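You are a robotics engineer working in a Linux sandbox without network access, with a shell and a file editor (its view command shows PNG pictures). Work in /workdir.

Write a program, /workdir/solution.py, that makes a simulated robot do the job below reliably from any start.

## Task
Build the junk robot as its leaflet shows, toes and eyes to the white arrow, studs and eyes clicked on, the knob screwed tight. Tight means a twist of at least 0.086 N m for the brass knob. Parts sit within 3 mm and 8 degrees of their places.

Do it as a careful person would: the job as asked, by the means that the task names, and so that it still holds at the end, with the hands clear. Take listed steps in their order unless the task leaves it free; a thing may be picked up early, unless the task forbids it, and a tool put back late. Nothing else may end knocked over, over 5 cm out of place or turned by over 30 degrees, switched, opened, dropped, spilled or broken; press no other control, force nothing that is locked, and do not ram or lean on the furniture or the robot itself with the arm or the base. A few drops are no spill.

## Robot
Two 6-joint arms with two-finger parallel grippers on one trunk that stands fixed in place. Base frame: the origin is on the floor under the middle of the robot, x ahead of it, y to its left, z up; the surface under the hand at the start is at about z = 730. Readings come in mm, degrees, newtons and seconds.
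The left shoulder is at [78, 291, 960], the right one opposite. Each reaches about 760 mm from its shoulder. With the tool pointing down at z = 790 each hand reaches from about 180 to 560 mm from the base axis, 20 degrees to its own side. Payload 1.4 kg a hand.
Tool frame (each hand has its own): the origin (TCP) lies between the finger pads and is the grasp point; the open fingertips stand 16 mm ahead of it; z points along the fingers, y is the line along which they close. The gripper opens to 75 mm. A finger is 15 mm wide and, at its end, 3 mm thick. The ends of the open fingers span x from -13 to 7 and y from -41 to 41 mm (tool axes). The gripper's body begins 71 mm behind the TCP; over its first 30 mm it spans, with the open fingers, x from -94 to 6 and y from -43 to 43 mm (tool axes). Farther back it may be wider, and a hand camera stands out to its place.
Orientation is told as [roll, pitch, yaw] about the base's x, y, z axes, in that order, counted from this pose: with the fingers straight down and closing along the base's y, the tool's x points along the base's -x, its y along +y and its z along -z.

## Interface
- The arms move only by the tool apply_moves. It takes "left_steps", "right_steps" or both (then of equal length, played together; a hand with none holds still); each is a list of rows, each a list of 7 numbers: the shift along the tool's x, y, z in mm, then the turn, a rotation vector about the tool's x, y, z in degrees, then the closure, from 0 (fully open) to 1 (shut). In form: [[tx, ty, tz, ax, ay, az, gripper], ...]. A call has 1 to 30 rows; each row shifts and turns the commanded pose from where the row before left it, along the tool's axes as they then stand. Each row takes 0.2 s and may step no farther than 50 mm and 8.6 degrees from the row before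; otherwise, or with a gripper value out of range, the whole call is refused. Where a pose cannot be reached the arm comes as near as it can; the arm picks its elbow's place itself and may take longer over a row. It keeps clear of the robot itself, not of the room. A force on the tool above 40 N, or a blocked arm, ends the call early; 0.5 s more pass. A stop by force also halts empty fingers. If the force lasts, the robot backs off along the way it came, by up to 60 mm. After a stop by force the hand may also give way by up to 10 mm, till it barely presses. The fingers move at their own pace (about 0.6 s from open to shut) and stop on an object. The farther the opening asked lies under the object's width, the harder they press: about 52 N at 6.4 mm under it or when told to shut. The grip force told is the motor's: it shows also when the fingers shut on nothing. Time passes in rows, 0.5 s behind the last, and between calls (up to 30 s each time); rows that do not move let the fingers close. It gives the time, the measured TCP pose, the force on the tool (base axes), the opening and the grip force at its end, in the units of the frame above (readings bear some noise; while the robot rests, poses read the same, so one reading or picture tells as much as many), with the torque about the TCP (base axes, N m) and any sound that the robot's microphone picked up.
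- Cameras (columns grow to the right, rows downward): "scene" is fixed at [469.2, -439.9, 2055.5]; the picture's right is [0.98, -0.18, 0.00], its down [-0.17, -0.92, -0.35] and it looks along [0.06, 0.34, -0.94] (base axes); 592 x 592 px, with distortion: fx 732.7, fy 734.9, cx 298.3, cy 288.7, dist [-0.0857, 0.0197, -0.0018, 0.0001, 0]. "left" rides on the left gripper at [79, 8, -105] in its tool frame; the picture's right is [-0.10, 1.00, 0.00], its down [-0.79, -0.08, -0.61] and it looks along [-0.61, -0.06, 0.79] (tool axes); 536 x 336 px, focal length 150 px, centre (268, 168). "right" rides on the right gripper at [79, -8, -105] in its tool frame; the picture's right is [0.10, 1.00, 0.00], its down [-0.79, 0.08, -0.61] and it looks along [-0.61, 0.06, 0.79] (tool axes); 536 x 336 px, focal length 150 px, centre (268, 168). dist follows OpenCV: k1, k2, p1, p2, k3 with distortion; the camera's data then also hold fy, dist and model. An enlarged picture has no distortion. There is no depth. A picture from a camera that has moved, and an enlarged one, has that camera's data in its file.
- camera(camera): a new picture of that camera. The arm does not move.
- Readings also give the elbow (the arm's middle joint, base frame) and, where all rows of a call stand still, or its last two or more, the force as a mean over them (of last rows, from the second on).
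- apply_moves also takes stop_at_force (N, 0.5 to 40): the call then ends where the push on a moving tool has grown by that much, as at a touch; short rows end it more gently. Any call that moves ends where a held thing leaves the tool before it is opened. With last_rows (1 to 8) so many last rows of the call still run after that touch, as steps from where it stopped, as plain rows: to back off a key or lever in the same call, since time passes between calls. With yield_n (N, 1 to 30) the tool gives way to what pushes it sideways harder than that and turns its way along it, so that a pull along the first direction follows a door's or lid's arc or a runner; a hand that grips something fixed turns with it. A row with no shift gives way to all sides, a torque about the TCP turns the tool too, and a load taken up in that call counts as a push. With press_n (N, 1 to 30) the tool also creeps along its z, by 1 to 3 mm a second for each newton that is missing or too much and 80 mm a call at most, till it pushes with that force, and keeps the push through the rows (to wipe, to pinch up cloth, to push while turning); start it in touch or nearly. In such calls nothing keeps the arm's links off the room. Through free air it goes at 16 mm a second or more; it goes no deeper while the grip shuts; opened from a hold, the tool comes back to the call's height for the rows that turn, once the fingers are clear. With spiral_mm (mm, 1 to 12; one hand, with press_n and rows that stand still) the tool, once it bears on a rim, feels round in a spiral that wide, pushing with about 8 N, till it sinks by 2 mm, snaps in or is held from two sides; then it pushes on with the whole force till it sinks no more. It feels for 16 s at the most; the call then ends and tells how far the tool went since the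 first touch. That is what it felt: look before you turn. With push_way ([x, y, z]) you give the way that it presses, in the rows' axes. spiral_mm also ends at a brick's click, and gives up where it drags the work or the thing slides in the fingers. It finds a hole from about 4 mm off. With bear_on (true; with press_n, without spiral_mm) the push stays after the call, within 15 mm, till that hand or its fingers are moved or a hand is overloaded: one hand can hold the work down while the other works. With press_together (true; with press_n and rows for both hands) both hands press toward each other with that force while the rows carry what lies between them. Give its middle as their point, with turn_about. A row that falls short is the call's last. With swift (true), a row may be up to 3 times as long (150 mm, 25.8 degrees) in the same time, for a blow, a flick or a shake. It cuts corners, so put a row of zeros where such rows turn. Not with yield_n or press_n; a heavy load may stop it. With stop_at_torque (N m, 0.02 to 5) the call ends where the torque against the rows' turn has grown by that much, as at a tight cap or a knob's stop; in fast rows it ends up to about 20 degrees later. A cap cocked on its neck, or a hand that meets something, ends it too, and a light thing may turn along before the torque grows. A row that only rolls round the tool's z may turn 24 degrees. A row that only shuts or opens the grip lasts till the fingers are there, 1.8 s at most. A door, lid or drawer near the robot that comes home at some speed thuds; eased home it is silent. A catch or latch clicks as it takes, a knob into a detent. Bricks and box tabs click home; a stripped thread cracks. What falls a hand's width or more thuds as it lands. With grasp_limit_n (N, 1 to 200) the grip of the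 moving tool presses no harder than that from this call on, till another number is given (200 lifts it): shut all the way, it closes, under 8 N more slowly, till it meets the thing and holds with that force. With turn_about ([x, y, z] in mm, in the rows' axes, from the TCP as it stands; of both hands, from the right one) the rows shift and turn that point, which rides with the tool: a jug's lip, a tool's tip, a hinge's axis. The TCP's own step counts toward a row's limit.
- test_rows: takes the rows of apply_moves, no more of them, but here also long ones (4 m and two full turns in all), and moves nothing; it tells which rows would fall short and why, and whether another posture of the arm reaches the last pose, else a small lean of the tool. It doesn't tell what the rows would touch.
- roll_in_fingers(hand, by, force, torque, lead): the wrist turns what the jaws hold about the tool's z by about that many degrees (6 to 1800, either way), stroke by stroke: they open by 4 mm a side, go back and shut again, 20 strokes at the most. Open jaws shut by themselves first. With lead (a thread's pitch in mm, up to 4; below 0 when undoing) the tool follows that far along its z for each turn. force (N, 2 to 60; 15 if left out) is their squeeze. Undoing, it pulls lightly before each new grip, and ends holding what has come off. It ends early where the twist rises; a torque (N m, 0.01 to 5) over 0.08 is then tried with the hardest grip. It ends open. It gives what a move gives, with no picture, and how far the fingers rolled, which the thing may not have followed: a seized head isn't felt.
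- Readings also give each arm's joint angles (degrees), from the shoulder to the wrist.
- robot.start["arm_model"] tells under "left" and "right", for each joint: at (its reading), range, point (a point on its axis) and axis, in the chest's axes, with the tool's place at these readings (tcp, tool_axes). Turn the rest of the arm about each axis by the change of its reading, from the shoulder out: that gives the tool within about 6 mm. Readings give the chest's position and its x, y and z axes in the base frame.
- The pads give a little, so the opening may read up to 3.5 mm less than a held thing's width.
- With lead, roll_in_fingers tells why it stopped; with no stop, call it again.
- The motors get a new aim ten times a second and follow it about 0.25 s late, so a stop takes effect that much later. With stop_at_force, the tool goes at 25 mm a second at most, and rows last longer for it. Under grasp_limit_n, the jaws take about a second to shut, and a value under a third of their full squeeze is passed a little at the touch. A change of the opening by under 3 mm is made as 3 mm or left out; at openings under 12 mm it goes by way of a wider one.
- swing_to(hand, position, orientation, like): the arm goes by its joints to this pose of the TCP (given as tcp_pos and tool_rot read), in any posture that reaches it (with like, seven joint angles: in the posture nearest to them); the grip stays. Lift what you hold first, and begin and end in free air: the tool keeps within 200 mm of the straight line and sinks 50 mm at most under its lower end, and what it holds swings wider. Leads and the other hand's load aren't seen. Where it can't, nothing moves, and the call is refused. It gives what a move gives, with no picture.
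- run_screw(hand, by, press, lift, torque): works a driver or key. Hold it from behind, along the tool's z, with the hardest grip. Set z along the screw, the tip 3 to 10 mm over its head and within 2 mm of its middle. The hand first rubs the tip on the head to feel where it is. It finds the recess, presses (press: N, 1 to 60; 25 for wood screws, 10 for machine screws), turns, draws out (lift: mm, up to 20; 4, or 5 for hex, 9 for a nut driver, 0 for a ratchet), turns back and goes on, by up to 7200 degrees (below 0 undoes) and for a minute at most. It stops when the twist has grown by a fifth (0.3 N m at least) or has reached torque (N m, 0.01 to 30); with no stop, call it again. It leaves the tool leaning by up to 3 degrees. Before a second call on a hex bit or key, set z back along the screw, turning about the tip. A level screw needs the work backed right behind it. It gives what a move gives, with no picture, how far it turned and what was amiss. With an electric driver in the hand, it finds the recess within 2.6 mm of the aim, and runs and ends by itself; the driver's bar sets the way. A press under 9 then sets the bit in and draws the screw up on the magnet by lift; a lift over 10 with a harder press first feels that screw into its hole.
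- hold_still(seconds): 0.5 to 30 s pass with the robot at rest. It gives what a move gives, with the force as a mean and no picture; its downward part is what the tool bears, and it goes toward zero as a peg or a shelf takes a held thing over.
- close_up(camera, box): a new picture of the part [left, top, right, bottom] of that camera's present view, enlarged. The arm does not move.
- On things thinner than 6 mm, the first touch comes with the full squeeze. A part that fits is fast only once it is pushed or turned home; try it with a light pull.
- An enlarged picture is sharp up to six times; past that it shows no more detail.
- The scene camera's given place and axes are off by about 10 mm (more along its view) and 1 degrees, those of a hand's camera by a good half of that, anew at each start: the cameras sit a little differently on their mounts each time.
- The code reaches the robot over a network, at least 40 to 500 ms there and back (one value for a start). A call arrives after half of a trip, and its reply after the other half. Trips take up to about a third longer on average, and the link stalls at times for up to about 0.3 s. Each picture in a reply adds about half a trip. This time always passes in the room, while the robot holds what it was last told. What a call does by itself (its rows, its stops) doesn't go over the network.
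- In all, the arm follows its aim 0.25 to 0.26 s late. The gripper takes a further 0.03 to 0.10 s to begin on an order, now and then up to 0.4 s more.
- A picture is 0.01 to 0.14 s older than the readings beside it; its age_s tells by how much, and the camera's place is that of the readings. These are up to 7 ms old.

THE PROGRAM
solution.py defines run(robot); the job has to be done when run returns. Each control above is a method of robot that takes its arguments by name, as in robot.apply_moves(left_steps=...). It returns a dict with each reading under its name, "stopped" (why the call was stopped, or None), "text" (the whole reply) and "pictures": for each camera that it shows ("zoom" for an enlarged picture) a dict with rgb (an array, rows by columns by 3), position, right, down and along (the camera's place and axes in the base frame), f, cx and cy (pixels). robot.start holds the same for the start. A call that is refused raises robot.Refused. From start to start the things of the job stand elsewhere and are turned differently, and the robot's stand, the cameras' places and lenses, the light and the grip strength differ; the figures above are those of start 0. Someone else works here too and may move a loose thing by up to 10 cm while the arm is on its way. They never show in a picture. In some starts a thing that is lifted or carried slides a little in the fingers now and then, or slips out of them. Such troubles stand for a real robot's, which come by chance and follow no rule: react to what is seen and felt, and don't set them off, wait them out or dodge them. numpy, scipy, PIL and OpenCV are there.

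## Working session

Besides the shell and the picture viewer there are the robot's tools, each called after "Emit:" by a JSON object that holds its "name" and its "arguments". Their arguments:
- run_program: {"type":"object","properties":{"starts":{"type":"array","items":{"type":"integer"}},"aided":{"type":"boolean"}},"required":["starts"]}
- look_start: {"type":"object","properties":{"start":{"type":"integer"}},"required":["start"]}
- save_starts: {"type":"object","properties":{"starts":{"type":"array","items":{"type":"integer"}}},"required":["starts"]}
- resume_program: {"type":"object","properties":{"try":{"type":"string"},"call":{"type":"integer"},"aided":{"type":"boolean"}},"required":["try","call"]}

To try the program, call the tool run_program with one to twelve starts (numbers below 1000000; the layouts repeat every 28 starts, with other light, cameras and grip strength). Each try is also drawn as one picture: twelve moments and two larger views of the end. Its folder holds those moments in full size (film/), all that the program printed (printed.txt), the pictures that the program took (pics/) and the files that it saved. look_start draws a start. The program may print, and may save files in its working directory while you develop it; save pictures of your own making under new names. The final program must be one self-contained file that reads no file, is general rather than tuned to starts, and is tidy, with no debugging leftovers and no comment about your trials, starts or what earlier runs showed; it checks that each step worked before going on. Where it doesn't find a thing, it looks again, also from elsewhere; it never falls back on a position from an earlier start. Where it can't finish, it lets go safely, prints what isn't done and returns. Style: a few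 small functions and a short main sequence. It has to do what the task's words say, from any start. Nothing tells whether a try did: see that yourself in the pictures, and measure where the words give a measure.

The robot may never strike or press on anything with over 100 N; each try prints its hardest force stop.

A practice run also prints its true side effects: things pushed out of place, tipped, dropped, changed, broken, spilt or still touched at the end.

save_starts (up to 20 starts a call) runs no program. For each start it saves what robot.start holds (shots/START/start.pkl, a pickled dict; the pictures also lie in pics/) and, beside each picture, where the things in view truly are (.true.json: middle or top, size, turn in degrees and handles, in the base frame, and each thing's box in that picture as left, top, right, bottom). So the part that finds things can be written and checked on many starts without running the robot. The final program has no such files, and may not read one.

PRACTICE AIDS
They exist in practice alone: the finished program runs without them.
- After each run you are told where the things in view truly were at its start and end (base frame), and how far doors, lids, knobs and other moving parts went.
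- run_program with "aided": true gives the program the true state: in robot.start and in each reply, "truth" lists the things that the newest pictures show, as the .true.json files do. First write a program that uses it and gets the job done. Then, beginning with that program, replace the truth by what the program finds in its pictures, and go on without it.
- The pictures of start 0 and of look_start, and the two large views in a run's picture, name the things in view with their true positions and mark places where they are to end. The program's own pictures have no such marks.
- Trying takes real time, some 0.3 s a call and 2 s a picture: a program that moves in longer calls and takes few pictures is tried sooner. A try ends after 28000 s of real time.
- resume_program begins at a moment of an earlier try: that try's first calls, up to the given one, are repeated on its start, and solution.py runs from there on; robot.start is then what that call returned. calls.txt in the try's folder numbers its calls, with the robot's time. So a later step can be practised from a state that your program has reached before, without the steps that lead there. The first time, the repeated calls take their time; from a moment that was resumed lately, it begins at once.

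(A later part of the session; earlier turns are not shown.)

View /workdir/tmp/g315.png

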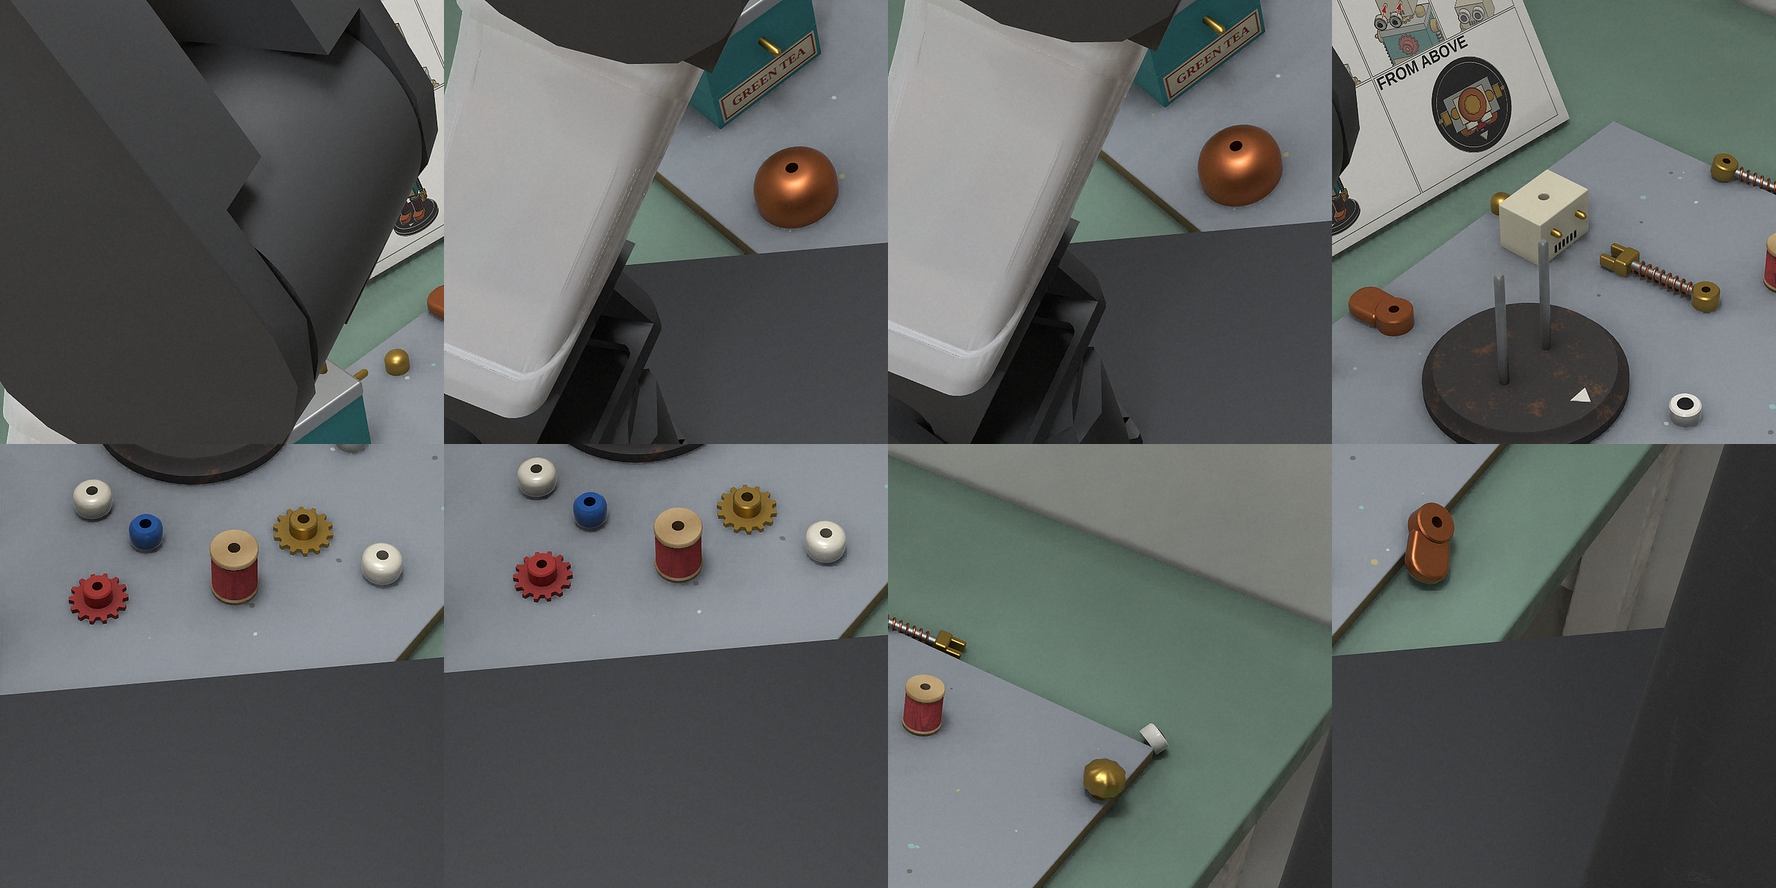

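```bash
cd /workdir/dev; cat src/7_cell.py | sed -n 1,330p
```

```text
# ---------------------------------------------------------------- the workplace

OPEN = 16.0
FIRM = 200
TIGHT = 0.086
HOME = 1.8


class Part(Body):
    """One of the things of the job; it is sure once the pictures leave no doubt about how it lies."""

    def __init__(self, kind):
        super().__init__(kind, None)
        self.regrips, self.doubts, self.sure = 0, 0, False


class Cell:
    """The robot and what it knows of the things around it."""

    def __init__(self, robot):
        self.scene, self.arms = Camera(robot, "scene"), []
        self.parts = [Part(k) for k in (STAND, SHOE, SHOE, REEL, REEL, CHINA, CHINA, TIN, STUD, STUD, COG, LIMB, LIMB,
                                        COLLAR, HEAD, EYEBALL, EYEBALL, DOME, BLUE, KNOB)]
        self.stand, self.tin, self.head = (next(p for p in self.parts if p.shape is k) for k in (STAND, TIN, HEAD))
        self.arms += [Arm(robot, side, self.arms) for side in ("left", "right")]
        self.board, self.easel, self.site, self.fixed, self.drags = None, None, None, [], []
        self.seats, self.phantoms, self.changed, self.patience = leaflet(self), [], False, 40

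    def other(self, arm):
        return self.arms[arm is self.arms[0]]

    def resting(self, *but):
        return [p for p in self.parts if p.T is not None and p not in but and all(p is not a.held for a in self.arms)]

    def built(self, *but):
        return [p for p in self.resting(*but) if p.rides(self.stand)]

    def loose(self, *kinds):
        return [p for p in self.resting(self.stand) if not p.carrier and p.shape in (kinds or [p.shape])]

    def obstacles(self, arm, *but):
        return [arm.trunk] + self.fixed + self.resting(*but)

    def screens(self):
        """All that may hide something from a camera."""
        bodies = [p for p in self.parts if p.T is not None] + [self.board, self.arms[0].trunk]
        for arm in self.arms:
            for body in arm.whole(laden=False):
                body.attach(arm.camera)
                bodies.append(body)
        return bodies


def margins(arm, q, obstacles):
    """An arm's clearance from things and, apart from that, from the robot itself with its wide berth."""
    gaps, wide = clearances(arm.bodies(q), obstacles, 15).min(0), np.array([b.berth > 15 for b in obstacles])
    return np.array([gaps[~wide].min(), gaps[wide].min()])


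def way_is_free(arm, a, b, obstacles, slack):
    """Whether the straight way between two postures keeps clear; near its ends, slack will do."""
    length = abs(b - a) @ [450, 400, 350, 240, 170, 130]
    for t in RANDOM.permutation(np.linspace(0, 1, int(length / 28) + 3)[1:-1]):
        wanted = np.minimum(slack[0] + t * length / 15, slack[1] + (1 - t) * length / 15).clip(max=14)
        if (margins(arm, a + t * (b - a), obstacles) < wanted).any():
            return False
    return True


def escape(arm, q, obstacles, legs=3):
    """Postures on a way from q out into the open, in a few straight legs."""
    def gaps_at(posture):
        return clearances(arm.bodies(posture), obstacles, OPEN)

    def want(gaps):
        return OPEN - gaps[:, ~wide].min() + max(8 - gaps[:, wide].min(), 0) / 2

    T, wide, start = arm.tool(q), np.array([b.berth > 15 for b in obstacles]), gaps_at(q)
    back, trials = -T[:3, 2], [(want(start) + 2, [q])]
    along = (T @ arm.hold)[:3, 2] if arm.held else T[:3, 0] * np.sign(T[2, 0])
    aside = unit(np.cross(Z, T[:3, 3] - arm.shoulder))
    ways = [back, Z, back + Z, back * [1, 1, 0.1], along, along + back, back - along, aside, -aside, X, X + Z]
    for way in unit(np.array(ways)) if legs and want(start) > 0 else ():
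        path, gaps, least, harm = [q], start, start, 0
        while want(gaps) > 0 and len(path) < 14 and harm + 0.3 * len(path) < min(cost for cost, _ in trials):
            path = path + [arm.solve(shift(way * 10 * len(path)) @ T)]
            if leeway(path[-1]) < min(leeway(q), -DEG):
                break
            gaps = gaps_at(path[-1])
            least = np.minimum(least, gaps)
            harm = 5 * (np.minimum(start, np.where(wide, 2, 8)) - least).max(initial=0)
            trials += [(want(gaps) + 0.3 * len(path) + harm, path)] * int(want(gaps) < want(start))
    path = min(trials, key=lambda t: t[0])[1]
    return path + escape(arm, path[-1], obstacles, legs - 1)[1:] if len(path) > 1 else path


def step_aside(arm, q, attempt):
    """A posture near q: at first one straight above it, later also one drawn in or shifted at random."""
    choice = RANDOM.integers(3) * (attempt > 7)
    if choice == 1:
        tucked = np.r_[q[0], RANDOM.uniform([-60, -10, 0], [0, 40, 60]) * DEG, q[4:] * RANDOM.uniform(0.5, 1)]
        return q + RANDOM.uniform(0.1, 1) * (tucked - q)
    way = RANDOM.normal(0, 45, 3) if choice else Z * RANDOM.uniform(20, min(50 + 25 * attempt, 240))
    return arm.solve(shift(way) @ arm.tool(q))


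def route(arm, start, goal, obstacles):
    """Joint waypoints from one posture to another around the obstacles, or None. Ways grow from both ends until they meet."""
    def branch(path):
        return path, margins(arm, path[-1], obstacles) - 2

    def joins(a, b):
        return way_is_free(arm, a[0][-1], b[0][-1], obstacles, (a[1], b[1]))

    trees = [branch([start])], [branch([goal])]
    if joins(trees[0][0], trees[1][0]):
        return [goal]
    for attempt in range(500):
        own, other = trees[attempt % 2], trees[1 - attempt % 2]
        parent = own[RANDOM.integers(len(own)) * (attempt > 20)]
        new = branch(parent[0] + [step_aside(arm, parent[0][-1], attempt)])
        if leeway(new[0][-1]) > 0 and (new[1] >= np.minimum(12, parent[1])).all() and joins(parent, new):
            own.append(new)
            for partner in other[:1] + other[1:][-2:]:
                if joins(new, partner):
                    return (new[0] + partner[0][::-1])[::1 - attempt % 2 * 2][1:]
    return None


def move(cell, arm, goal):
    """Take an arm to a posture, round all that is in its way."""
    if goal is arm.q:
        return
    other, way = cell.other(arm).whole(), None
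    obstacles = cell.obstacles(arm) + other
    if clearance(arm.whole(goal), other) > -15:
        out, home = escape(arm, arm.q, obstacles), escape(arm, goal, obstacles)[::-1]
        way = route(arm, out[-1], home[0], obstacles)
    if way is None:
        raise Blocked(f"no free way for the {arm.side} arm")
    arm.bias = arm.bias * np.exp(-(norm(goal - arm.q) / 0.5) ** 2)
    for leg, pace in ((out[1:], 10), (way, 25 if arm.held else 33), (home[1:], 10)):
        if leg:
            arm.glide(leg, pace)


def travel(cell, arm, goal):
    """Take an arm to a posture; the other arm makes room where it has to."""
    try:
        move(cell, arm, goal)
    except Blocked:
        move(cell, cell.other(arm), folded(cell, cell.other(arm)))
        move(cell, arm, goal)


def set_fingers(cell, arm, opening):
    """Open or shut the empty fingers, in a place where they meet nothing on their way."""
    for attempt in range(200 * (abs(opening - arm.opening) > 1)):
        q, obstacles = step_aside(arm, arm.q, attempt) if attempt else arm.q, cell.obstacles(arm)
        sweep = [finger for gap in np.linspace(arm.gap, opening, 6) for finger in fingers(arm.tool(q), gap)]
        if clearance(sweep, obstacles[1:]) > 10 and (not attempt or leeway(q) > 0 and clearance(arm.bodies(q), obstacles) > 10):
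            travel(cell, arm, q)
            return arm.grip(opening)
    if abs(opening - arm.opening) > 1:
        raise Blocked(f"no room for the {arm.side} fingers")


def folded(cell, arm):
    """The posture in which an arm is at its side, out of the scene camera's view of the board."""
    postures = [np.array([swing * arm.sign, -25, 25, 70, 0, 0]) * DEG for swing in range(75, 0, -15)]
    return next((q for q in postures if clearance(arm.bodies(q), [arm.trunk] + cell.fixed) > 10), postures[-1])


def park(cell, *arms):
    for arm in arms or cell.arms:
        if abs(folded(cell, arm) - arm.q).max() > 3 * DEG:
            travel(cell, arm, folded(cell, arm))


def aiming(arm, target, distance, bearing, lean, dip=0.0):
    """The posture whose camera looks at a target from a distance, the tool leaning toward a bearing."""
    R = rot(Z * bearing) @ rot(-Y * lean) @ DOWN
    sight = R @ rot(Y * dip) @ arm.mount[:3, 2]
    return arm.solve(pose(R, target - distance * sight - R @ arm.mount[:3, 3]))


def measure_mount(arm):
    """Find where a hand's camera truly sits, from its pictures of the fingers."""
    def attempt(_):
        return [fit([view], pair, {lens: doubt * spread(1, 0.09)}, [Body(HAND, shift(Z * 2))], reaches).min()
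                for (view, pair), doubt, reaches in zip(shots, (6, 2), ((70, 20, 8, 3), (20, 8, 4, 3)))][-1]

    lens, shots = Body(None, arm.mount), []
    lens.gain = arm.camera.gain
    for opening in (25, 70):
        arm.grip(opening)
        shots.append((arm.camera.view(apply(arm.T, [0, 0, 4]), 36), fingers(np.eye(4), arm.gap)))
        shots[-1][0].camera = lens
    keep_best([lens], attempt, range(5))
    arm.mount = lens.T
    arm.refresh()


def learn_errors(arm):
    """Fit the arm's error model to the places where its camera was found."""
    scale = np.r_[25, 25, 3, [3 * DEG] * 6, np.array([0.01, 2, 3, 6, 6, 0.01]) * DEG, spread(1, 0.4)]

    def misses(x):
        return np.array([twist(arm.links(q, x * scale)[-1] @ arm.mount, T) / spread(1, 0.23) for q, T in arm.sightings])

    x = arm.errors / scale
    for _ in range(4):
        now = misses(x)
        trust = 1 / np.sqrt(1 + (norm(now) / max(2 * np.median(norm(now)), 3)) ** 4)[:, None]
        J = np.array([((misses(x + 1e-3 * e) - now) * trust).ravel() / 1e-3 for e in np.eye(len(x))])
        x = x - np.linalg.solve(J @ J.T + np.eye(len(x)), J @ (now * trust).ravel() + x)
    arm.errors, arm.bias = x * scale, np.zeros(6)
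    arm.refresh()


def calibrate(cell, arm):
    """Look at the board from many sides and learn how the arm's readings are off."""
    def sighting(doubt):
        reach, free = int(view.f * doubt / 60) + 7, {arm.camera: doubt * spread(1, 0.17)}
        return np.sort(fit([view], marks, free, cell.screens(), (reach, reach // 3, 4, 3)))[-6:].mean()

    marks, wanted = [cell.board] + cell.resting(), 12
    park(cell, cell.other(arm))
    for _ in range(2000):
        known = len(arm.sightings)
        target = apply(cell.board.T, RANDOM.uniform([-130, -80, 0], [130, 80, 0]))
        bearing = heading(target - arm.shoulder) + (known > 1) * RANDOM.uniform(0.2, 1.3) * (-1) ** (known // 3)
        q = aiming(arm, target, RANDOM.uniform(220, 420), bearing, RANDOM.uniform(-15, 25 + 40 * (known > 2)) * DEG,
                   RANDOM.uniform(15, 35) * DEG)
        berth = 70 if known < 3 else 35
        if leeway(q) < 2 * DEG or clearance(arm.bodies(q), cell.obstacles(arm), berth) < berth:
            continue
        travel(cell, arm, q)
        view = arm.camera.view(target, 170)
        if known < 2:
            balance(cell, view)
        if keep_best([arm.camera], sighting, [16 if known == 0 else 6 if known < 4 else 3] * 4, 0.6) > 0.5:
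            arm.sightings.append((arm.q, arm.camera.T))
            learn_errors(arm)
            arm.trunk.T = about(arm.shoulder, Z * arm.errors[3] / 2) @ shift(arm.errors[:3])
        if len(arm.sightings) == wanted:
            log(arm.errors[:3], arm.errors[3:15] / DEG, arm.errors[15:18], arm.errors[18:] / DEG)
            return
    raise Trouble(f"the {arm.side} camera does not find the board")


def snap(*a):
    pass


def log(*a):
    print(*[np.round(x, 2) if isinstance(x, (float, np.ndarray)) else x for x in a], flush=True)
```

```bash
cd /workdir/dev; sed -n 1,100p src/8_find.py; sed -n 165,242p src/8_find.py; sed -n 260,340p src/8_find.py
```

```text
# ---------------------------------------------------------------- finding things

def ground(cell, points):
    """Height of the table, the board or the stand's foot under each point."""
    on_stand = cell.stand.T is not None and norm((points - cell.stand.T[:3, 3])[..., :2]) < 56
    return cell.board.T[2, 3] - 12 * (beyond_board(cell, points) > 0) + 16 * on_stand


def beyond_board(cell, points):
    """How far points are outside the board's outline."""
    return (abs(apply(inv(cell.board.T), points)[..., :2]) - BOARD.pieces[0].half[:2]).max(-1)


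def ray(view, pixels):
    u = (pixels - view.middle) / view.f
    return np.concatenate([u, np.ones_like(u[..., :1])], -1) @ view.camera.T[:3, :3].T


def settle(cell, body, eye):
    """Slide a body along the line of sight until it lies on what is under it."""
    sight = (body.centre - eye) / (body.centre - eye)[2]
    for _ in range(3):
        points = apply(body.T, np.vstack([body.shape.cloud, body.shape.corners]))
        body.T = shift(sight * (ground(cell, points) - points[:, 2]).max()) @ body.T


def paint(view, bodies, canvas, values=None, corner=0, scale=1):
    """Draw the bodies' pieces on a canvas from far to near."""
    pieces = [(apply(b.T, p.corners), p.colour) for b in bodies for p in b.shape.pieces]
    depths = [apply(inv(view.camera.T), corners)[:, 2].min() for corners, _ in pieces]
    for n in np.argsort(depths)[::-1]:
        if depths[n] > 5:
            hull = cv2.convexHull(np.rint((view.pixels(pieces[n][0]) - corner) * scale * 8).astype(np.int32))
            cv2.fillConvexPoly(canvas, hull, values[pieces[n][1]] if values else 1, shift=3)
    return canvas


def ways_to_lie(cell, kind, place):
    """Orientations that a part may have at a place: resting on a face, or leaning over the board's edge."""
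    out = abs(apply(inv(cell.board.T), place)[:2]) - BOARD.pieces[0].half[:2]
    outward = cell.board.T[:3, out.argmax()] * np.sign(apply(inv(cell.board.T), place)[out.argmax()])
    leans = [a for a in (11, 28, 45, 60) if abs(out.max()) < kind.radius * (1 + (kind is LIMB)) and a * kind.radius < 1150]
    for lean, rest in [(0, r) for r in kind.rests] + [(a, r) for a in leans for r in kind.rests if abs(r[2, 2]) > 0.99 or a < 15]:
        count = 1 if kind.plain and abs(rest[2, 2]) > 0.99 else int(np.clip(kind.radius * 1.3, 18, 60))
        yield lean, [rot(np.cross(Z, outward) * lean * DEG) @ rot(Z * 2 * np.pi * n / count) @ rest for n in range(count)]


def best_guesses(cell, view, maps, kind, frame):
    """For each way to lie, the pose in which a kind of part covers the colours in a frame of the picture best."""
    eye, sight = view.camera.T[:3, 3], ray(view, frame[:2] + frame[2:] / 2)
    place = eye + sight * (cell.board.T[2, 3] + min(kind.centre[2], 30) - eye[2]) / sight[2]
    density = view.f / apply(inv(view.camera.T), place)[2]
    scale = min(1, (10 + 0.45 * kind.radius) / kind.radius / density)
    half = int(1.2 * kind.radius * density * scale) + 4
    reach = half + int(0.4 * half + (frame[2:].max() / 3 + 35 * density * (kind.radius > 40)) * scale)
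    corner = view.pixels(place) - reach / scale
    names = sorted({p.colour for p in kind.pieces} - set(VAGUE))
    crops = [cv2.warpAffine(maps[n], np.c_[2 * np.eye(2), -corner] * scale, (2 * reach, 2 * reach)) for n in names]
    values, guesses = {n: k + 1 for k, n in enumerate(names + VAGUE)}, []
    for lean, turns in ways_to_lie(cell, kind, place):
        trials = []
        for R in turns:
            body = Body(kind, pose(R, place - R @ kind.centre))
            stamp = paint(view, [body], np.zeros((2 * half, 2 * half), np.uint8), values,
                          view.pixels(place) - half / scale, scale)
            masks = [np.float32(stamp == values[n]) for n in names]
            masks = [m / np.sqrt(m.sum() + 9) / sum(np.sqrt(k.sum()) for k in masks) for m in masks]
            rim = np.float32((cv2.dilate(stamp, np.ones((5, 5))) > 0) & (stamp == 0))
            masks[names.index(kind.pieces[0].colour)] -= 0.8 * rim / rim.sum()
            match = sum(cv2.matchTemplate(c, np.float32(m), cv2.TM_CCORR) for c, m in zip(crops, masks))
            _, score, _, at = cv2.minMaxLoc(match)
            body.T = shift(eye + ray(view, corner + np.add(at, half) / scale) * view.f / density - place) @ body.T
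            trials.append((score, lean, body))
        trials.sort(key=lambda t: -t[0])
        opposite = [t for t in trials if np.trace(t[2].T[:3, :3].T @ trials[0][2].T[:3, :3]) < 0]
        guesses += trials[:1] + opposite[:1]
    top = max(g[0] for g in guesses)
    return sorted([g for g in guesses if g[0] > max(0.3, top - 0.15)], key=lambda g: g[1] / 500 - g[0])[:16]


def colour_maps(cell, view, kinds, screens):
    """For each colour of these kinds, where the picture (at half size) shows it, apart from known things."""
    sight = ray(view, np.dstack(np.meshgrid(*[np.arange(0, n, 8) for n in view.size])))
    eye = view.camera.T[:3, 3]
    below = apply(inv(cell.board.T), eye + sight * (cell.board.T[2, 3] - eye[2]) / np.minimum(sight[..., 2:], -0.01))
    grounds = [cell.board] + [cell.stand] * bool(cell.tin.carrier)
    whites = [cell.easel, Body(STAND.marks, cell.stand.T)] if cell.seats[0].part and TIN not in kinds else []
    known = paint(view, [b for b in screens if b not in grounds] + whites, np.zeros(view.size[::-1], np.uint8))
    free = cv2.dilate(known, np.ones((3, 3)))[::2, ::2] == 0
    table = (abs(below[..., :2]) < [420, 350 if whites or TIN in kinds else 230]).all(-1)
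    free &= table.repeat(4, 0).repeat(4, 1)[:free.shape[0], :free.shape[1]]
    tint = tints(view.smooth[::2, ::2] * view.camera.gain)
    return {name: np.float32(likeness(tint, COLOURS[name]) * free) for name in {p.colour for k in kinds for p in k.pieces}}


def credit(views, body, screens, edge_score):
    """How believable a fitted pose is; most parts lie as they are meant to."""
    up = abs(body.T[2, 2]) if body.shape.ends_alike else body.T[2, 2]
    return edge_score * np.sqrt(colour_match(views, body, screens)) - 0.03 * (up < 0.999) - 0.03 * (up < 0.75)



def proposals(cell, view, kinds, screens):
    """Scored poses for parts of these kinds in one picture."""
    maps, found = colour_maps(cell, view, kinds, screens), []
    for kind in kinds:
        mask = sum(maps[piece.colour] for piece in kind.pieces[:1 + (kind is REEL)]) > 0.5
        mask = cv2.morphologyEx(np.uint8(mask), cv2.MORPH_OPEN, np.ones((2, 2)))
        for blob in cv2.connectedComponentsWithStats(cv2.dilate(mask, np.ones((2, 2))))[2][1:] * [2, 2, 2, 2, 4]:
            depth = (cell.board.T[2, 3] - view.camera.T[2, 3]) / ray(view, blob[:2] + blob[2:4] / 2)[2]
            if not 0.6 * kind.pieces[0].radius < np.sqrt(blob[4]) * depth / view.f < 3 * kind.radius:
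                continue
            for n, (_, lean, body) in enumerate(best_guesses(cell, view, maps, kind, blob[:4])):
                if n > 5 and max(score for score, _ in found[-n:]) > 0.45:
                    break
                tilt = 0.12 if lean or 0.1 < abs(body.T[2, 2]) < 0.99 else 1e-4
                for reaches in ((int(3 * view.f / depth) + 4, 4), (3, 3)):
                    settle(cell, body, view.camera.T[:3, 3])
                    score = fit([view], [body], {body: [1.5, 1.5, 0.01, tilt, tilt, 0.1]}, screens, reaches)[0]
                found.append((credit([view], body, screens, score), body))
    return found


def overlap(a, b):
    return any(p.distance(apply(inv(b.T) @ a.T, [q.centre for q in a.shape.pieces])).min() < 1
               for p in b.shape.pieces) or clearance([a], [b]) < -3


def recognise(cell, view):
    """Give a pose to each part that has none and that shows in a picture."""
    for large in (True, False):
        kinds = [k for k in dict.fromkeys(p.shape for p in cell.parts if p.T is None) if (k.radius > 30) == large]
        for score, body in sorted(proposals(cell, view, kinds, cell.screens()) if kinds else [], key=lambda f: -f[0]):
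            lost = [p for p in cell.parts if p.T is None and p.shape is body.shape]
            taken = cell.resting() + [p for p in cell.phantoms if p.shape is body.shape]
            if lost and score > 0.3 and not any(overlap(body, p) for p in taken):
                if body.shape is STAND:
                    try_all_turns(view, body, cell.screens())
                turn_right_way([view], body, cell.screens())
                as_laid_out = body.T[2, 2] > 0.9999 and not on_edge(cell, body) and not cell.arms[0].sightings
                lost[0].T, lost[0].sure = body.T, score > 0.5 and as_laid_out
                log("found", body.shape.name, score, body.centre, np.arccos(body.T[2, 2].clip(-1, 1)) / DEG, lost[0].sure)


def on_edge(cell, body):
    return np.ptp(ground(cell, apply(body.T, body.shape.corners))) > 0


def notice_changes(cell, view):
    """Forget the poses of those loose parts that a picture does not show where they were."""
    notice_turning(cell, view)
    for part in cell.loose():
        size = part.shape.radius * view.f / norm(part.centre - view.camera.T[:3, 3])
        if size < 8 or not view.inside(view.pixels(part.centre), size):
            continue
        body, screens = Body(part.shape, part.T), [b for b in cell.screens() if b is not part]
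        if (len(surface(view, body, screens)[1]) > 0.5 * len(surface(view, body, [])[1]) + 5
                and colour_match([view], body, screens) < 0.2
                and fit([view], [body], {body: spread(1, 1)}, screens, (5, 3))[0] < 0.3):
            log("gone", part.shape.name, part.centre)
            part.T, cell.changed = None, True


def notice_turning(cell, view):
    """Correct the poses of the stand and of the head on it where a picture clearly shows them otherwise."""
    def attempt(turn):
        if turn is None:
            return 1.2 * fit([view], bodies, {part: flat(0.5 * bool(play) + 0.01, 0.3)}, cell.screens(), (4, 3)).sum() + 0.15
        part.T = part.T @ pose(rot(Z * turn * DEG))
        return fit([view], bodies, {part: flat(play + 0.01, 10)}, cell.screens(), (25, 8, 4, 3)).sum() - abs(turn) / 500

    for part, play, turns in ((cell.stand, 3, [None, 0]), (cell.head, 0, [None, 0, -25, 25, -50, 50])):
        bodies, start = [p for p in cell.built() if p.rides(part)], part.T
        if bodies and cell.tin.rides(cell.stand):
            keep_best([part], attempt, turns, 0.75 * len(bodies))
            log("turned", part.shape.name, twist(start, part.T) / spread(1, 1)) if norm(twist(start, part.T) / spread(1, 1)) > 2 else 0



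def greenness(colours):
    red, blue, _ = tints(colours)
    return -(red + blue) / 2


def find_board(cell, picture):
    """The board's pose, roughly: where, within the arms' reach, a grey rectangle of its size lies on the green table."""
    view, step, scene = View(picture, cell.scene), 6, cell.scene
    places = np.dstack(np.meshgrid(np.arange(50, 900, step), np.arange(-450, 550, step), BOARD_LEVEL))
    robot = [cell.arms[0].trunk] + [body for arm in cell.arms for body in arm.whole()]
    colours, shown = view.colours(scene.pixels(places)), visible(scene.T[:3, 3], places.reshape(-1, 3), robot)
    green, lit = greenness(colours), (tints(colours)[2] > -0.7) & view.inside(scene.pixels(places))
    lit &= shown.reshape(lit.shape)
    grey = np.float32(np.sign(np.percentile(green[lit], 90) - 0.065 - green) * lit)
    reach, trials = np.min([norm((places - arm.shoulder)[..., :2]) for arm in cell.arms], 0) < 620, []
    for turn in np.arange(-90, 90, 2) * DEG:
        offsets = np.dstack(np.meshgrid(*[np.arange(-60, 61) * step] * 2)) @ rot(Z * turn)[:2, :2]
        outside = (abs(offsets) - BOARD.pieces[0].half[:2]).max(2)
        _, score, _, at = cv2.minMaxLoc(cv2.filter2D(grey, -1, -np.sign(outside) * (abs(outside) < 40)) * reach)
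        trials.append((score, pose(rot(Z * turn), places[at[1], at[0]])))
    T = max(trials, key=lambda t: t[0])[1]
    log("board", [round(s) for s, P in sorted(trials, key=lambda t: -t[0]) if P is T or norm(P[:3, 3] - T[:3, 3]) > 40][:2])
    T = T if T[:3, 1] @ T[:3, 3] > 0 else T @ pose(rot(Z * np.pi))
    cell.board, cell.easel = Body(BOARD, T), Body(EASEL, T @ shift([30, 185, -12]))
    cell.fixed = [cell.board, cell.easel, Body(TABLE, T), Body(WALL, T)]


def find_easel(cell, view):
    """Where the leaflet stands: along its foot the table's green ends."""
    def step(T):
        green = greenness(view.colours(view.pixels(apply(T, strips))))
        return np.minimum(green[:2].mean(0) - green[2:].mean(0), 0.1).sum()

    strips = np.dstack(np.meshgrid(np.arange(-210, 211, 10), [-7, -3, 3, 7], 0))
    cell.easel.T = max((cell.board.T @ pose(rot(Z * turn * DEG), (x, y, -12)) for turn in range(-16, 17)
                        for x in range(-100, 160, 15) for y in range(195, 300, 3)), key=step)


def balance(cell, view):
    """Set a camera's gain so that the board looks middle grey."""
    view.camera.gain *= 128 / np.median(surface(view, cell.board, cell.screens())[0], 0)


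def align_scene(cell):
    """With the arms out of the way, find the board anew, correct the scene camera's pose on its edges and find the parts."""
    park(cell)
    find_board(cell, cell.scene.robot.camera(camera="scene")["pictures"]["scene"])
    whole, free = cell.scene.view(cell.board.centre, 360), {cell.scene: [7, 7, 15, .012, .012, .015]}
    keep_best([cell.scene], lambda _: fit([whole], [cell.board], free, cell.screens(), (40, 12, 4, 3))[0], range(4))
    view = survey(cell)
    if fit([view], [cell.board], {cell.scene: [5, 5, 8, .004, .004, .002]}, cell.screens(), (6, 4, 3))[0] < 0.3:
        raise Trouble("the board does not show")
    balance(cell, view)
    find_easel(cell, whole)
    recognise(cell, view)
```

```bash
cd /workdir/dev; cat t_last.py; echo ------; cat t_survey.py; echo -----; cat smoke.py | head -80; ls ../runs/046_start315/pics | grep -E "^0[0-9][0-9]_" | grep png | tr '\n' ' '; sed -n 1,40p ../runs/046_start315/calls.txt | tr '\n' ';'
```

```text
"""rebuild the survey whose tiles start at or after call n"""
from lab import *
def name(run,n): 
    p=f'../runs/{run}/st/{n}.pkl';return Un(open(p,'rb')).load()[1] if os.path.exists(p) else None
def last(run,n):
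    while name(run,n)!='scene': n+=1
    ns=[n]
    while name(run,ns[-1]+1)=='scene': ns.append(ns[-1]+1)
    cell,views=state(run,*ns);cell.scene.zoom=lambda *a:views.pop(0);return cell,survey(cell),ns
if __name__=='__main__':
    cell,v,ns=last(sys.argv[1],int(sys.argv[2]));print(ns,v.size);Image.fromarray(draw(v,cell.resting()+[cell.board,cell.easel],cell.screens())).save('/tmp/a.png')
------
"""replay the first survey of stored runs"""
from lab import *
import re
out=[];main.log=lambda *a:out.append(a)
def replay(run):
    n=int(re.search(r'#(\d+) found',open(f'../runs/{run}/log.txt').read())[1]);ns=[]
    while os.path.exists(f'../runs/{run}/st/{n-len(ns)}.pkl'): ns.insert(0,n-len(ns))
    cell,views=state(run,*ns);whole=views.pop(0);cell.scene.zoom=lambda *a:views.pop(0);view=survey(cell)
    fit([view],[cell.board],{cell.scene:[5,5,8,.004,.004,.002]},cell.screens(),(6,4,3));balance(cell,view);find_easel(cell,whole);out.clear();recognise(cell,view);return cell,view
if __name__=='__main__':
  for s in sys.argv[2:]:
    run=f'{sys.argv[1]}_start{s}';cell,view=replay(run);tr=json.load(open(glob.glob(f'../shots/{s}/pics/*scene*.true.json')[0]))
    tr=tr if isinstance(tr,list) else next(v for v in tr.values() if isinstance(v,list))
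    st=next(t for t in tr if 'stand' in str(t.get('name')))
    print(s,round(heading(cell.stand.T[:,0])/DEG,1),{k:v for k,v in st.items() if 'turn' in k or 'yaw' in k},[(b[1][:3],a[1].round(),round(b[4])) for a,b in zip(out,out[1:]) if a[0]=='  marks' and b[1] in('eye','iron stand')])
-----
"""kinematic fake robot that shows the believed world: catches python errors"""
from t_plan import *
import lab
RGB={n:tuple(float(x) for x in np.clip(np.exp(np.array([c[0],0,c[1]])-(c[0]+c[1])/3+np.clip((c[3]+c[4])/2,-1.5,1))*140-12,0,255)) for n,c in COLOURS.items()}
class Sim:
    Refused=KeyError
    def __init__(s,k):
        s.cell=world(k);s.start=Fake(k).start;s.q={a.side:a.q for a in s.cell.arms};s.c=dict(s.q);s.gap=dict(left=75,right=75);s.last={}
    def reply(s,**k):
        r=dict(heard="snap"*int(min(s.gap.values())<3 or any(46<g<47 for g in s.gap.values())),stopped=None,text='',clock=0,**k)
        for a in s.cell.arms:
            T=frames(s.q[a.side])[-1];r.update({a.side+'_tcp_pos':T[:3,3]+a.shoulder,a.side+'_tool_rot':Rotation.from_matrix(T[:3,:3]@DOWN).as_euler('xyz',degrees=True),a.side+'_finger_gap':s.gap[a.side],a.side+'_contact_force':[0,0,0],a.side+'_moment':[0,0,.2],a.side+'_grasp_force':0})
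        return r
    def swing_to(s,hand,**k): s.c[hand]=s.q[hand];return s.reply()
    def hold_still(s,**k): return s.reply()
    def apply_moves(s,**k):
        for a in s.cell.arms:
            for r in k.get(a.side+'_steps',[]):
                r=np.array(r);assert norm(r[:3])<50 and norm(r[3:6])<8.6 and 0<=r[6]<=1,r
                c=s.c[a.side]=joints(frames(s.c[a.side])[-1]@pose(rot(r[3:6]*DEG),r[:3]));s.q[a.side]=np.clip(s.q[a.side],c-FRICTION,c+FRICTION);g=75*(1-r[6])
                if g<s.gap[a.side] and not a.held:
                    P=np.vstack([apply(inv(a.tool(s.q[a.side]))@p.T,p.shape.skin[:,:3]) for p in s.cell.resting()]);P=P[(abs(P[:,1])<s.gap[a.side]/2)&(P[:,2]<16)&(P[:,2]>-20)&(abs(P[:,0])<7)]
                    g=max(g,np.ptp(P[:,1]) if len(P) else 0)
                if not a.held or g>s.gap[a.side]: s.gap[a.side]=g
        return s.reply()|({'stopped':'torque'} if k.get('stop_at_torque',0)>.11 else {})
    def close_up(s,camera,box):
        cam={'scene':s.cell.scene,'left':s.cell.arms[0].camera,'right':s.cell.arms[1].camera}[camera];z=cam.size[0]/(box[2]-box[0]);d=cam.data
        p=dict(rgb=np.full((*cam.size[::-1],3),(80,110,90),np.uint8),f=d['f']*z,cx=(d['cx']-box[0])*z,cy=(d['cy']-box[1])*z);v=View(p,cam)
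        s.last.update({q:q.T for q in s.cell.parts if q.T is not None})
        paint(v,[s.cell.board],p['rgb'],RGB);paint(v,[b for b in s.cell.screens() if b is not s.cell.board]+[Body(q.shape,shift([-30,-20,0])@s.last[q]) for q in s.cell.parts if q.T is None],p['rgb'],RGB|{'any':(170,110,70)})
        return s.reply(pictures={'zoom':p})
_fit=main.fit
def fit(views,bodies,free,*a,**k):
    L=[b.local for b in free];r=_fit(views,bodies,free,*a,**k)
    if sys._getframe(1).f_code.co_name in('proposals','examine'): return r
    for b,l in zip(free,L): b.local=l
    return np.maximum(r,.9)
main.fit=fit;main.pupil_shown=main.heel_shown=lambda *a:0
_cm=main.colour_match
main.colour_match=lambda *a:_cm(*a) if sys._getframe(1).f_code.co_name in('credit','examine') else max(_cm(*a),.5)
def fake(k):
    s=Sim(k);os.makedirs('/workdir/tmp/smoke',exist_ok=True);os.chdir('/workdir/tmp/smoke');bot=begin(s);main.snap=lambda*a:0;lab._rec=lambda x:0;main.log=lab._log
    for o in [s.cell.scene,*s.cell.arms,*[a.camera for a in s.cell.arms]]: o.robot=bot
    for a in s.cell.arms: park(s.cell,a)
    return s.cell
if __name__=='__main__':
    cell=fake(int(sys.argv[1]));seats=cell.seats;a,b=map(int,sys.argv[2:4])
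    for s in seats[:a]: s.part=p=cell.loose(s.kind)[0];p.T=s.at();p.attach(s.host)
    cell.site=cell.stand.T[:3,3];cell.parts[5].sure=False;look_round(cell,[SHOE])
    _s=main.screw
    def screw(c,s): s.part.T=s.at(1);_s(c,s)
    main.screw=screw
    for s in agenda(seats)[a:b]: mount(cell,s)
    import resource;print(resource.getrusage(0).ru_maxrss//1024)
    print('smoke ok')
000_left.png 000_right.png 000_scene.png 003_zoom.png 005_zoom.png 009_zoom.png 011_zoom.png 018_scene.png 019_zoom.png 020_zoom.png 021_zoom.png 022_zoom.png 023_zoom.png 024_zoom.png 025_zoom.png 026_zoom.png 027_zoom.png 028_zoom.png 034_zoom.png 036_zoom.png 039_zoom.png 042_zoom.png 045_zoom.png 047_zoom.png 050_zoom.png 052_zoom.png 055_zoom.png 058_zoom.png 060_zoom.png 063_zoom.png 071_zoom.png 073_zoom.png 076_zoom.png 078_zoom.png 081_zoom.png 083_zoom.png 086_zoom.png 088_zoom.png 091_zoom.png 093_zoom.png 096_zoom.png 098_zoom.png 1 1.1 s swing_to;2 2.5 s apply_moves;3 2.7 s close_up;4 4.2 s apply_moves;5 4.4 s close_up;6 5.6 s swing_to;7 6.9 s apply_moves;8 7.1 s close_up;9 8.6 s apply_moves;10 8.8 s close_up;11 10.0 s swing_to;12 10.9 s swing_to;13 15.0 s apply_moves;14 20.6 s apply_moves;15 20.8 s camera;16 21.4 s close_up;17 21.8 s close_up;18 22.1 s close_up;19 22.4 s close_up;20 22.7 s close_up;21 23.0 s close_up;22 23.3 s close_up;23 23.7 s close_up;24 24.0 s close_up;25 24.3 s close_up;26 36.7 s swing_to;27 37.6 s swing_to;28 44.4 s apply_moves;29 44.5 s close_up;30 47.0 s apply_moves;31 47.2 s close_up;32 50.9 s apply_moves;33 51.1 s close_up;34 56.6 s apply_moves;35 56.8 s close_up;36 61.7 s apply_moves;37 61.9 s close_up;38 64.6 s apply_moves;39 64.8 s close_up;40 70.9 s apply_moves;
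```

```bash
cd /workdir/dev; grep -n "^def \|^class " src/9d_job.py src/9b_skill.py src/9a_plan.py src/9c_seat.py | tr '\n' ' ' | cut -c1-6000; python3 show.py mount fetch search_for 2>/dev/null
```

```text
src/9d_job.py:1:def leaflet(cell): src/9d_job.py:14:def get_ready(cell): src/9d_job.py:26:def persist(cell, step, *arguments): src/9d_job.py:44:def agenda(seats): src/9d_job.py:50:def run(robot): src/9b_skill.py:6:def locate_hand(cell, arm, point): src/9b_skill.py:16:def look_at(cell, point, radius, part=None, earlier=()): src/9b_skill.py:32:def identify(cell, views, guess): src/9b_skill.py:59:def examine(cell, part): src/9b_skill.py:78:def levelled(cell, body): src/9b_skill.py:87:def searching(cell): src/9b_skill.py:101:def look_round(cell, wanted): src/9b_skill.py:115:def measure(cell, arm, part, doubt): src/9b_skill.py:138:def reach_for(cell, grip, part): src/9b_skill.py:151:def pick(cell, grip, part): src/9b_skill.py:164:def check_hold(cell, arm): src/9b_skill.py:181:def slipped(arm, depth=0, swing=0): src/9b_skill.py:187:def slipping(arm, doubt): src/9b_skill.py:192:def lift(cell, grip, part): src/9b_skill.py:200:def let_go(cell, arm, carrier=None): src/9b_skill.py:210:def withdraw(cell, arm): src/9b_skill.py:217:def lay_down(cell, arm, T): src/9b_skill.py:234:def hover(cell, arm, part, T, gap): src/9b_skill.py:250:def drag(cell, part, arm, start, pull, gap, force): src/9b_skill.py:264:def move_aside(cell, part): src/9b_skill.py:276:def bring_near(cell, part): src/9b_skill.py:294:def gather(cell): src/9b_skill.py:305:def turn_stand(cell, wanted): src/9a_plan.py:6:class Seat: src/9a_plan.py:24:class Grip: src/9a_plan.py:31:def tool_on(point, bearing, lean): src/9a_plan.py:38:def catalogue(kind): src/9a_plan.py:56:class Chances: src/9a_plan.py:82:def room(cell, grip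, T, part, spare): src/9a_plan.py:88:def crowding(cell, grip, T, part): src/9a_plan.py:98:def seat_costs(arm, tools, seat): src/9a_plan.py:107:def mountings(cell, grip, part, seat, slack=0.0): src/9a_plan.py:131:def awkwardness(cell, part, T): src/9a_plan.py:139:def free_places(cell, part, rests=None, most=250): src/9a_plan.py:154:def cheapest_chain(steps, finish): src/9a_plan.py:167:def way_to_seat(cell, part, seat, places): src/9a_plan.py:194:def way_to_right(cell, part): src/9a_plan.py:209:def next_move(cell, seat): src/9a_plan.py:227:def way_aside(cell, part, holds, rests=None): src/9a_plan.py:241:def free_grips(cell, part, most): src/9a_plan.py:250:def vain_pulls(cell, part): src/9a_plan.py:255:def good_pulls(cell, part): src/9a_plan.py:274:def fingertips_at(arm, point, lean, roll): src/9a_plan.py:281:def tip_room(cell, arm, T, gap, part): src/9a_plan.py:287:def rake_gap(part): src/9a_plan.py:292:def bites(part, T, way): src/9a_plan.py:299:def crown(part, point): src/9a_plan.py:305:def touches(cell, tops, count): src/9a_plan.py:313:def rakes(cell, part, pulls): src/9a_plan.py:332:def presses(cell, part, pulls): src/9a_plan.py:349:def best_drag(cell, part): src/9a_plan.py:359:def handy_grips(cell, kind): src/9a_plan.py:373:def drawn_in(cell): src/9a_plan.py:384:def best_turn(cell, seat): src/9a_plan.py:401:def free_turn(cell, grip, part, wanted, pull): src/9a_plan.py:413:def turning_grip(cell, part, wanted, pull=0 * X): src/9a_plan.py:421:def viewpoint(cell, arm, point, across, screens, work, steep=False): src/9a_plan.py:446:def watch(cell, worker, postures, point): src/9c_seat.py:3:def look_at_work(cell, arm, seat, enough=0.33): src/9c_seat.py:32:def squared(part, seat, out): src/9c_seat.py:38:def bring(cell, grip, seat): src/9c_seat.py:61:def line_up(cell, arm, seat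): src/9c_seat.py:81:def on_peg(seat, at): src/9c_seat.py:86:def coax(arm, seat): src/9c_seat.py:92:def ease_off(cell, arm, seat, stroke, rest): src/9c_seat.py:103:def thread(cell, arm, seat): src/9c_seat.py:128:def askew(seat, part): src/9c_seat.py:133:def slide(cell, arm, seat, release): src/9c_seat.py:154:def drive_home(cell, arm, seat, release): src/9c_seat.py:164:def leave(cell, arm, seat): src/9c_seat.py:178:def press(cell, seat): src/9c_seat.py:201:def pinch(cell, seat): src/9c_seat.py:220:def twirl(cell, grip, knob, turn, squeeze, pace): src/9c_seat.py:235:def screw(cell, seat): src/9c_seat.py:255:def put_on(cell, grip, seat): src/9c_seat.py:267:def misfit(cell, seat): src/9c_seat.py:298:def search_for(cell, seat): src/9c_seat.py:311:def adjust(cell, seat): src/9c_seat.py:323:def fetch(cell, seat): src/9c_seat.py:341:def prepare(cell, seat): src/9c_seat.py:352:def mount(cell, seat): src/9c_seat.py:376:def set_down(cell, arm): src/9c_seat.py:386:def free_hands(cell): 
def mount(cell, seat):
    """Bring a part onto a seat and see to it that it is home."""
    finish = {STUD: press, EYEBALL: pinch, KNOB: screw}.get(seat.kind, adjust)
    if cell.changed:
        look_round(cell, [seat.kind])
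    if not seat.part:
        prepare(cell, seat)
        put_on(cell, fetch(cell, seat), seat)
        if finish is not adjust and not seat.fast:
            finish(cell, seat)
    for _ in range(4):
        if seat.fast:
            seat.part.T = squared(seat.part, seat, 0)
            return
        out, turn = misfit(cell, seat)
        play = seat.play - 2 * DEG * (seat.kind is HEAD and not cell.seats[-1].part)  # under the knob it hardly turns any more
        if out < HOME and abs(turn) < play if finish is adjust else seat.pressed and out < 0.7:
            return
        finish(cell, seat)
        if seat.kind is HEAD:
            cell.seats[-1].fast = False
    raise Trouble(f"the {seat.kind.name} is not home")
def fetch(cell, seat):
    """Get a part for a seat into a hand, so held that it can be put on."""
    for _ in range(8):
        if cell.changed:
            look_round(cell, [seat.kind])
        part, grip, place = next_move(cell, seat)
        if grip is None and part.regrips > 1 and awkwardness(cell, part, part.T) + seat.kind.tilt(part.T) < 0.7:
            raise Trouble(f"no hand can seat the {seat.kind.name}")
        if grip is None:
            bring_near(cell, part)
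            continue
        lift(cell, grip, part)
        if place is None:
            return grip
        lay_down(cell, grip.arm, place)
    raise Trouble(f"no way to take the {seat.kind.name}")
def search_for(cell, seat):
    """Free a seat if its part is found to lie elsewhere."""
    part, local, known = seat.part, seat.part.local, len(cell.loose(seat.kind))
    part.carrier = part.local = None
    try:
        look_round(cell, [seat.kind])
    finally:
        if part.T is not None and part.sure and len(cell.loose(seat.kind)) > known:
            seat.part, seat.pressed = None, False
        else:
            part.carrier, part.local = seat.host, local
```

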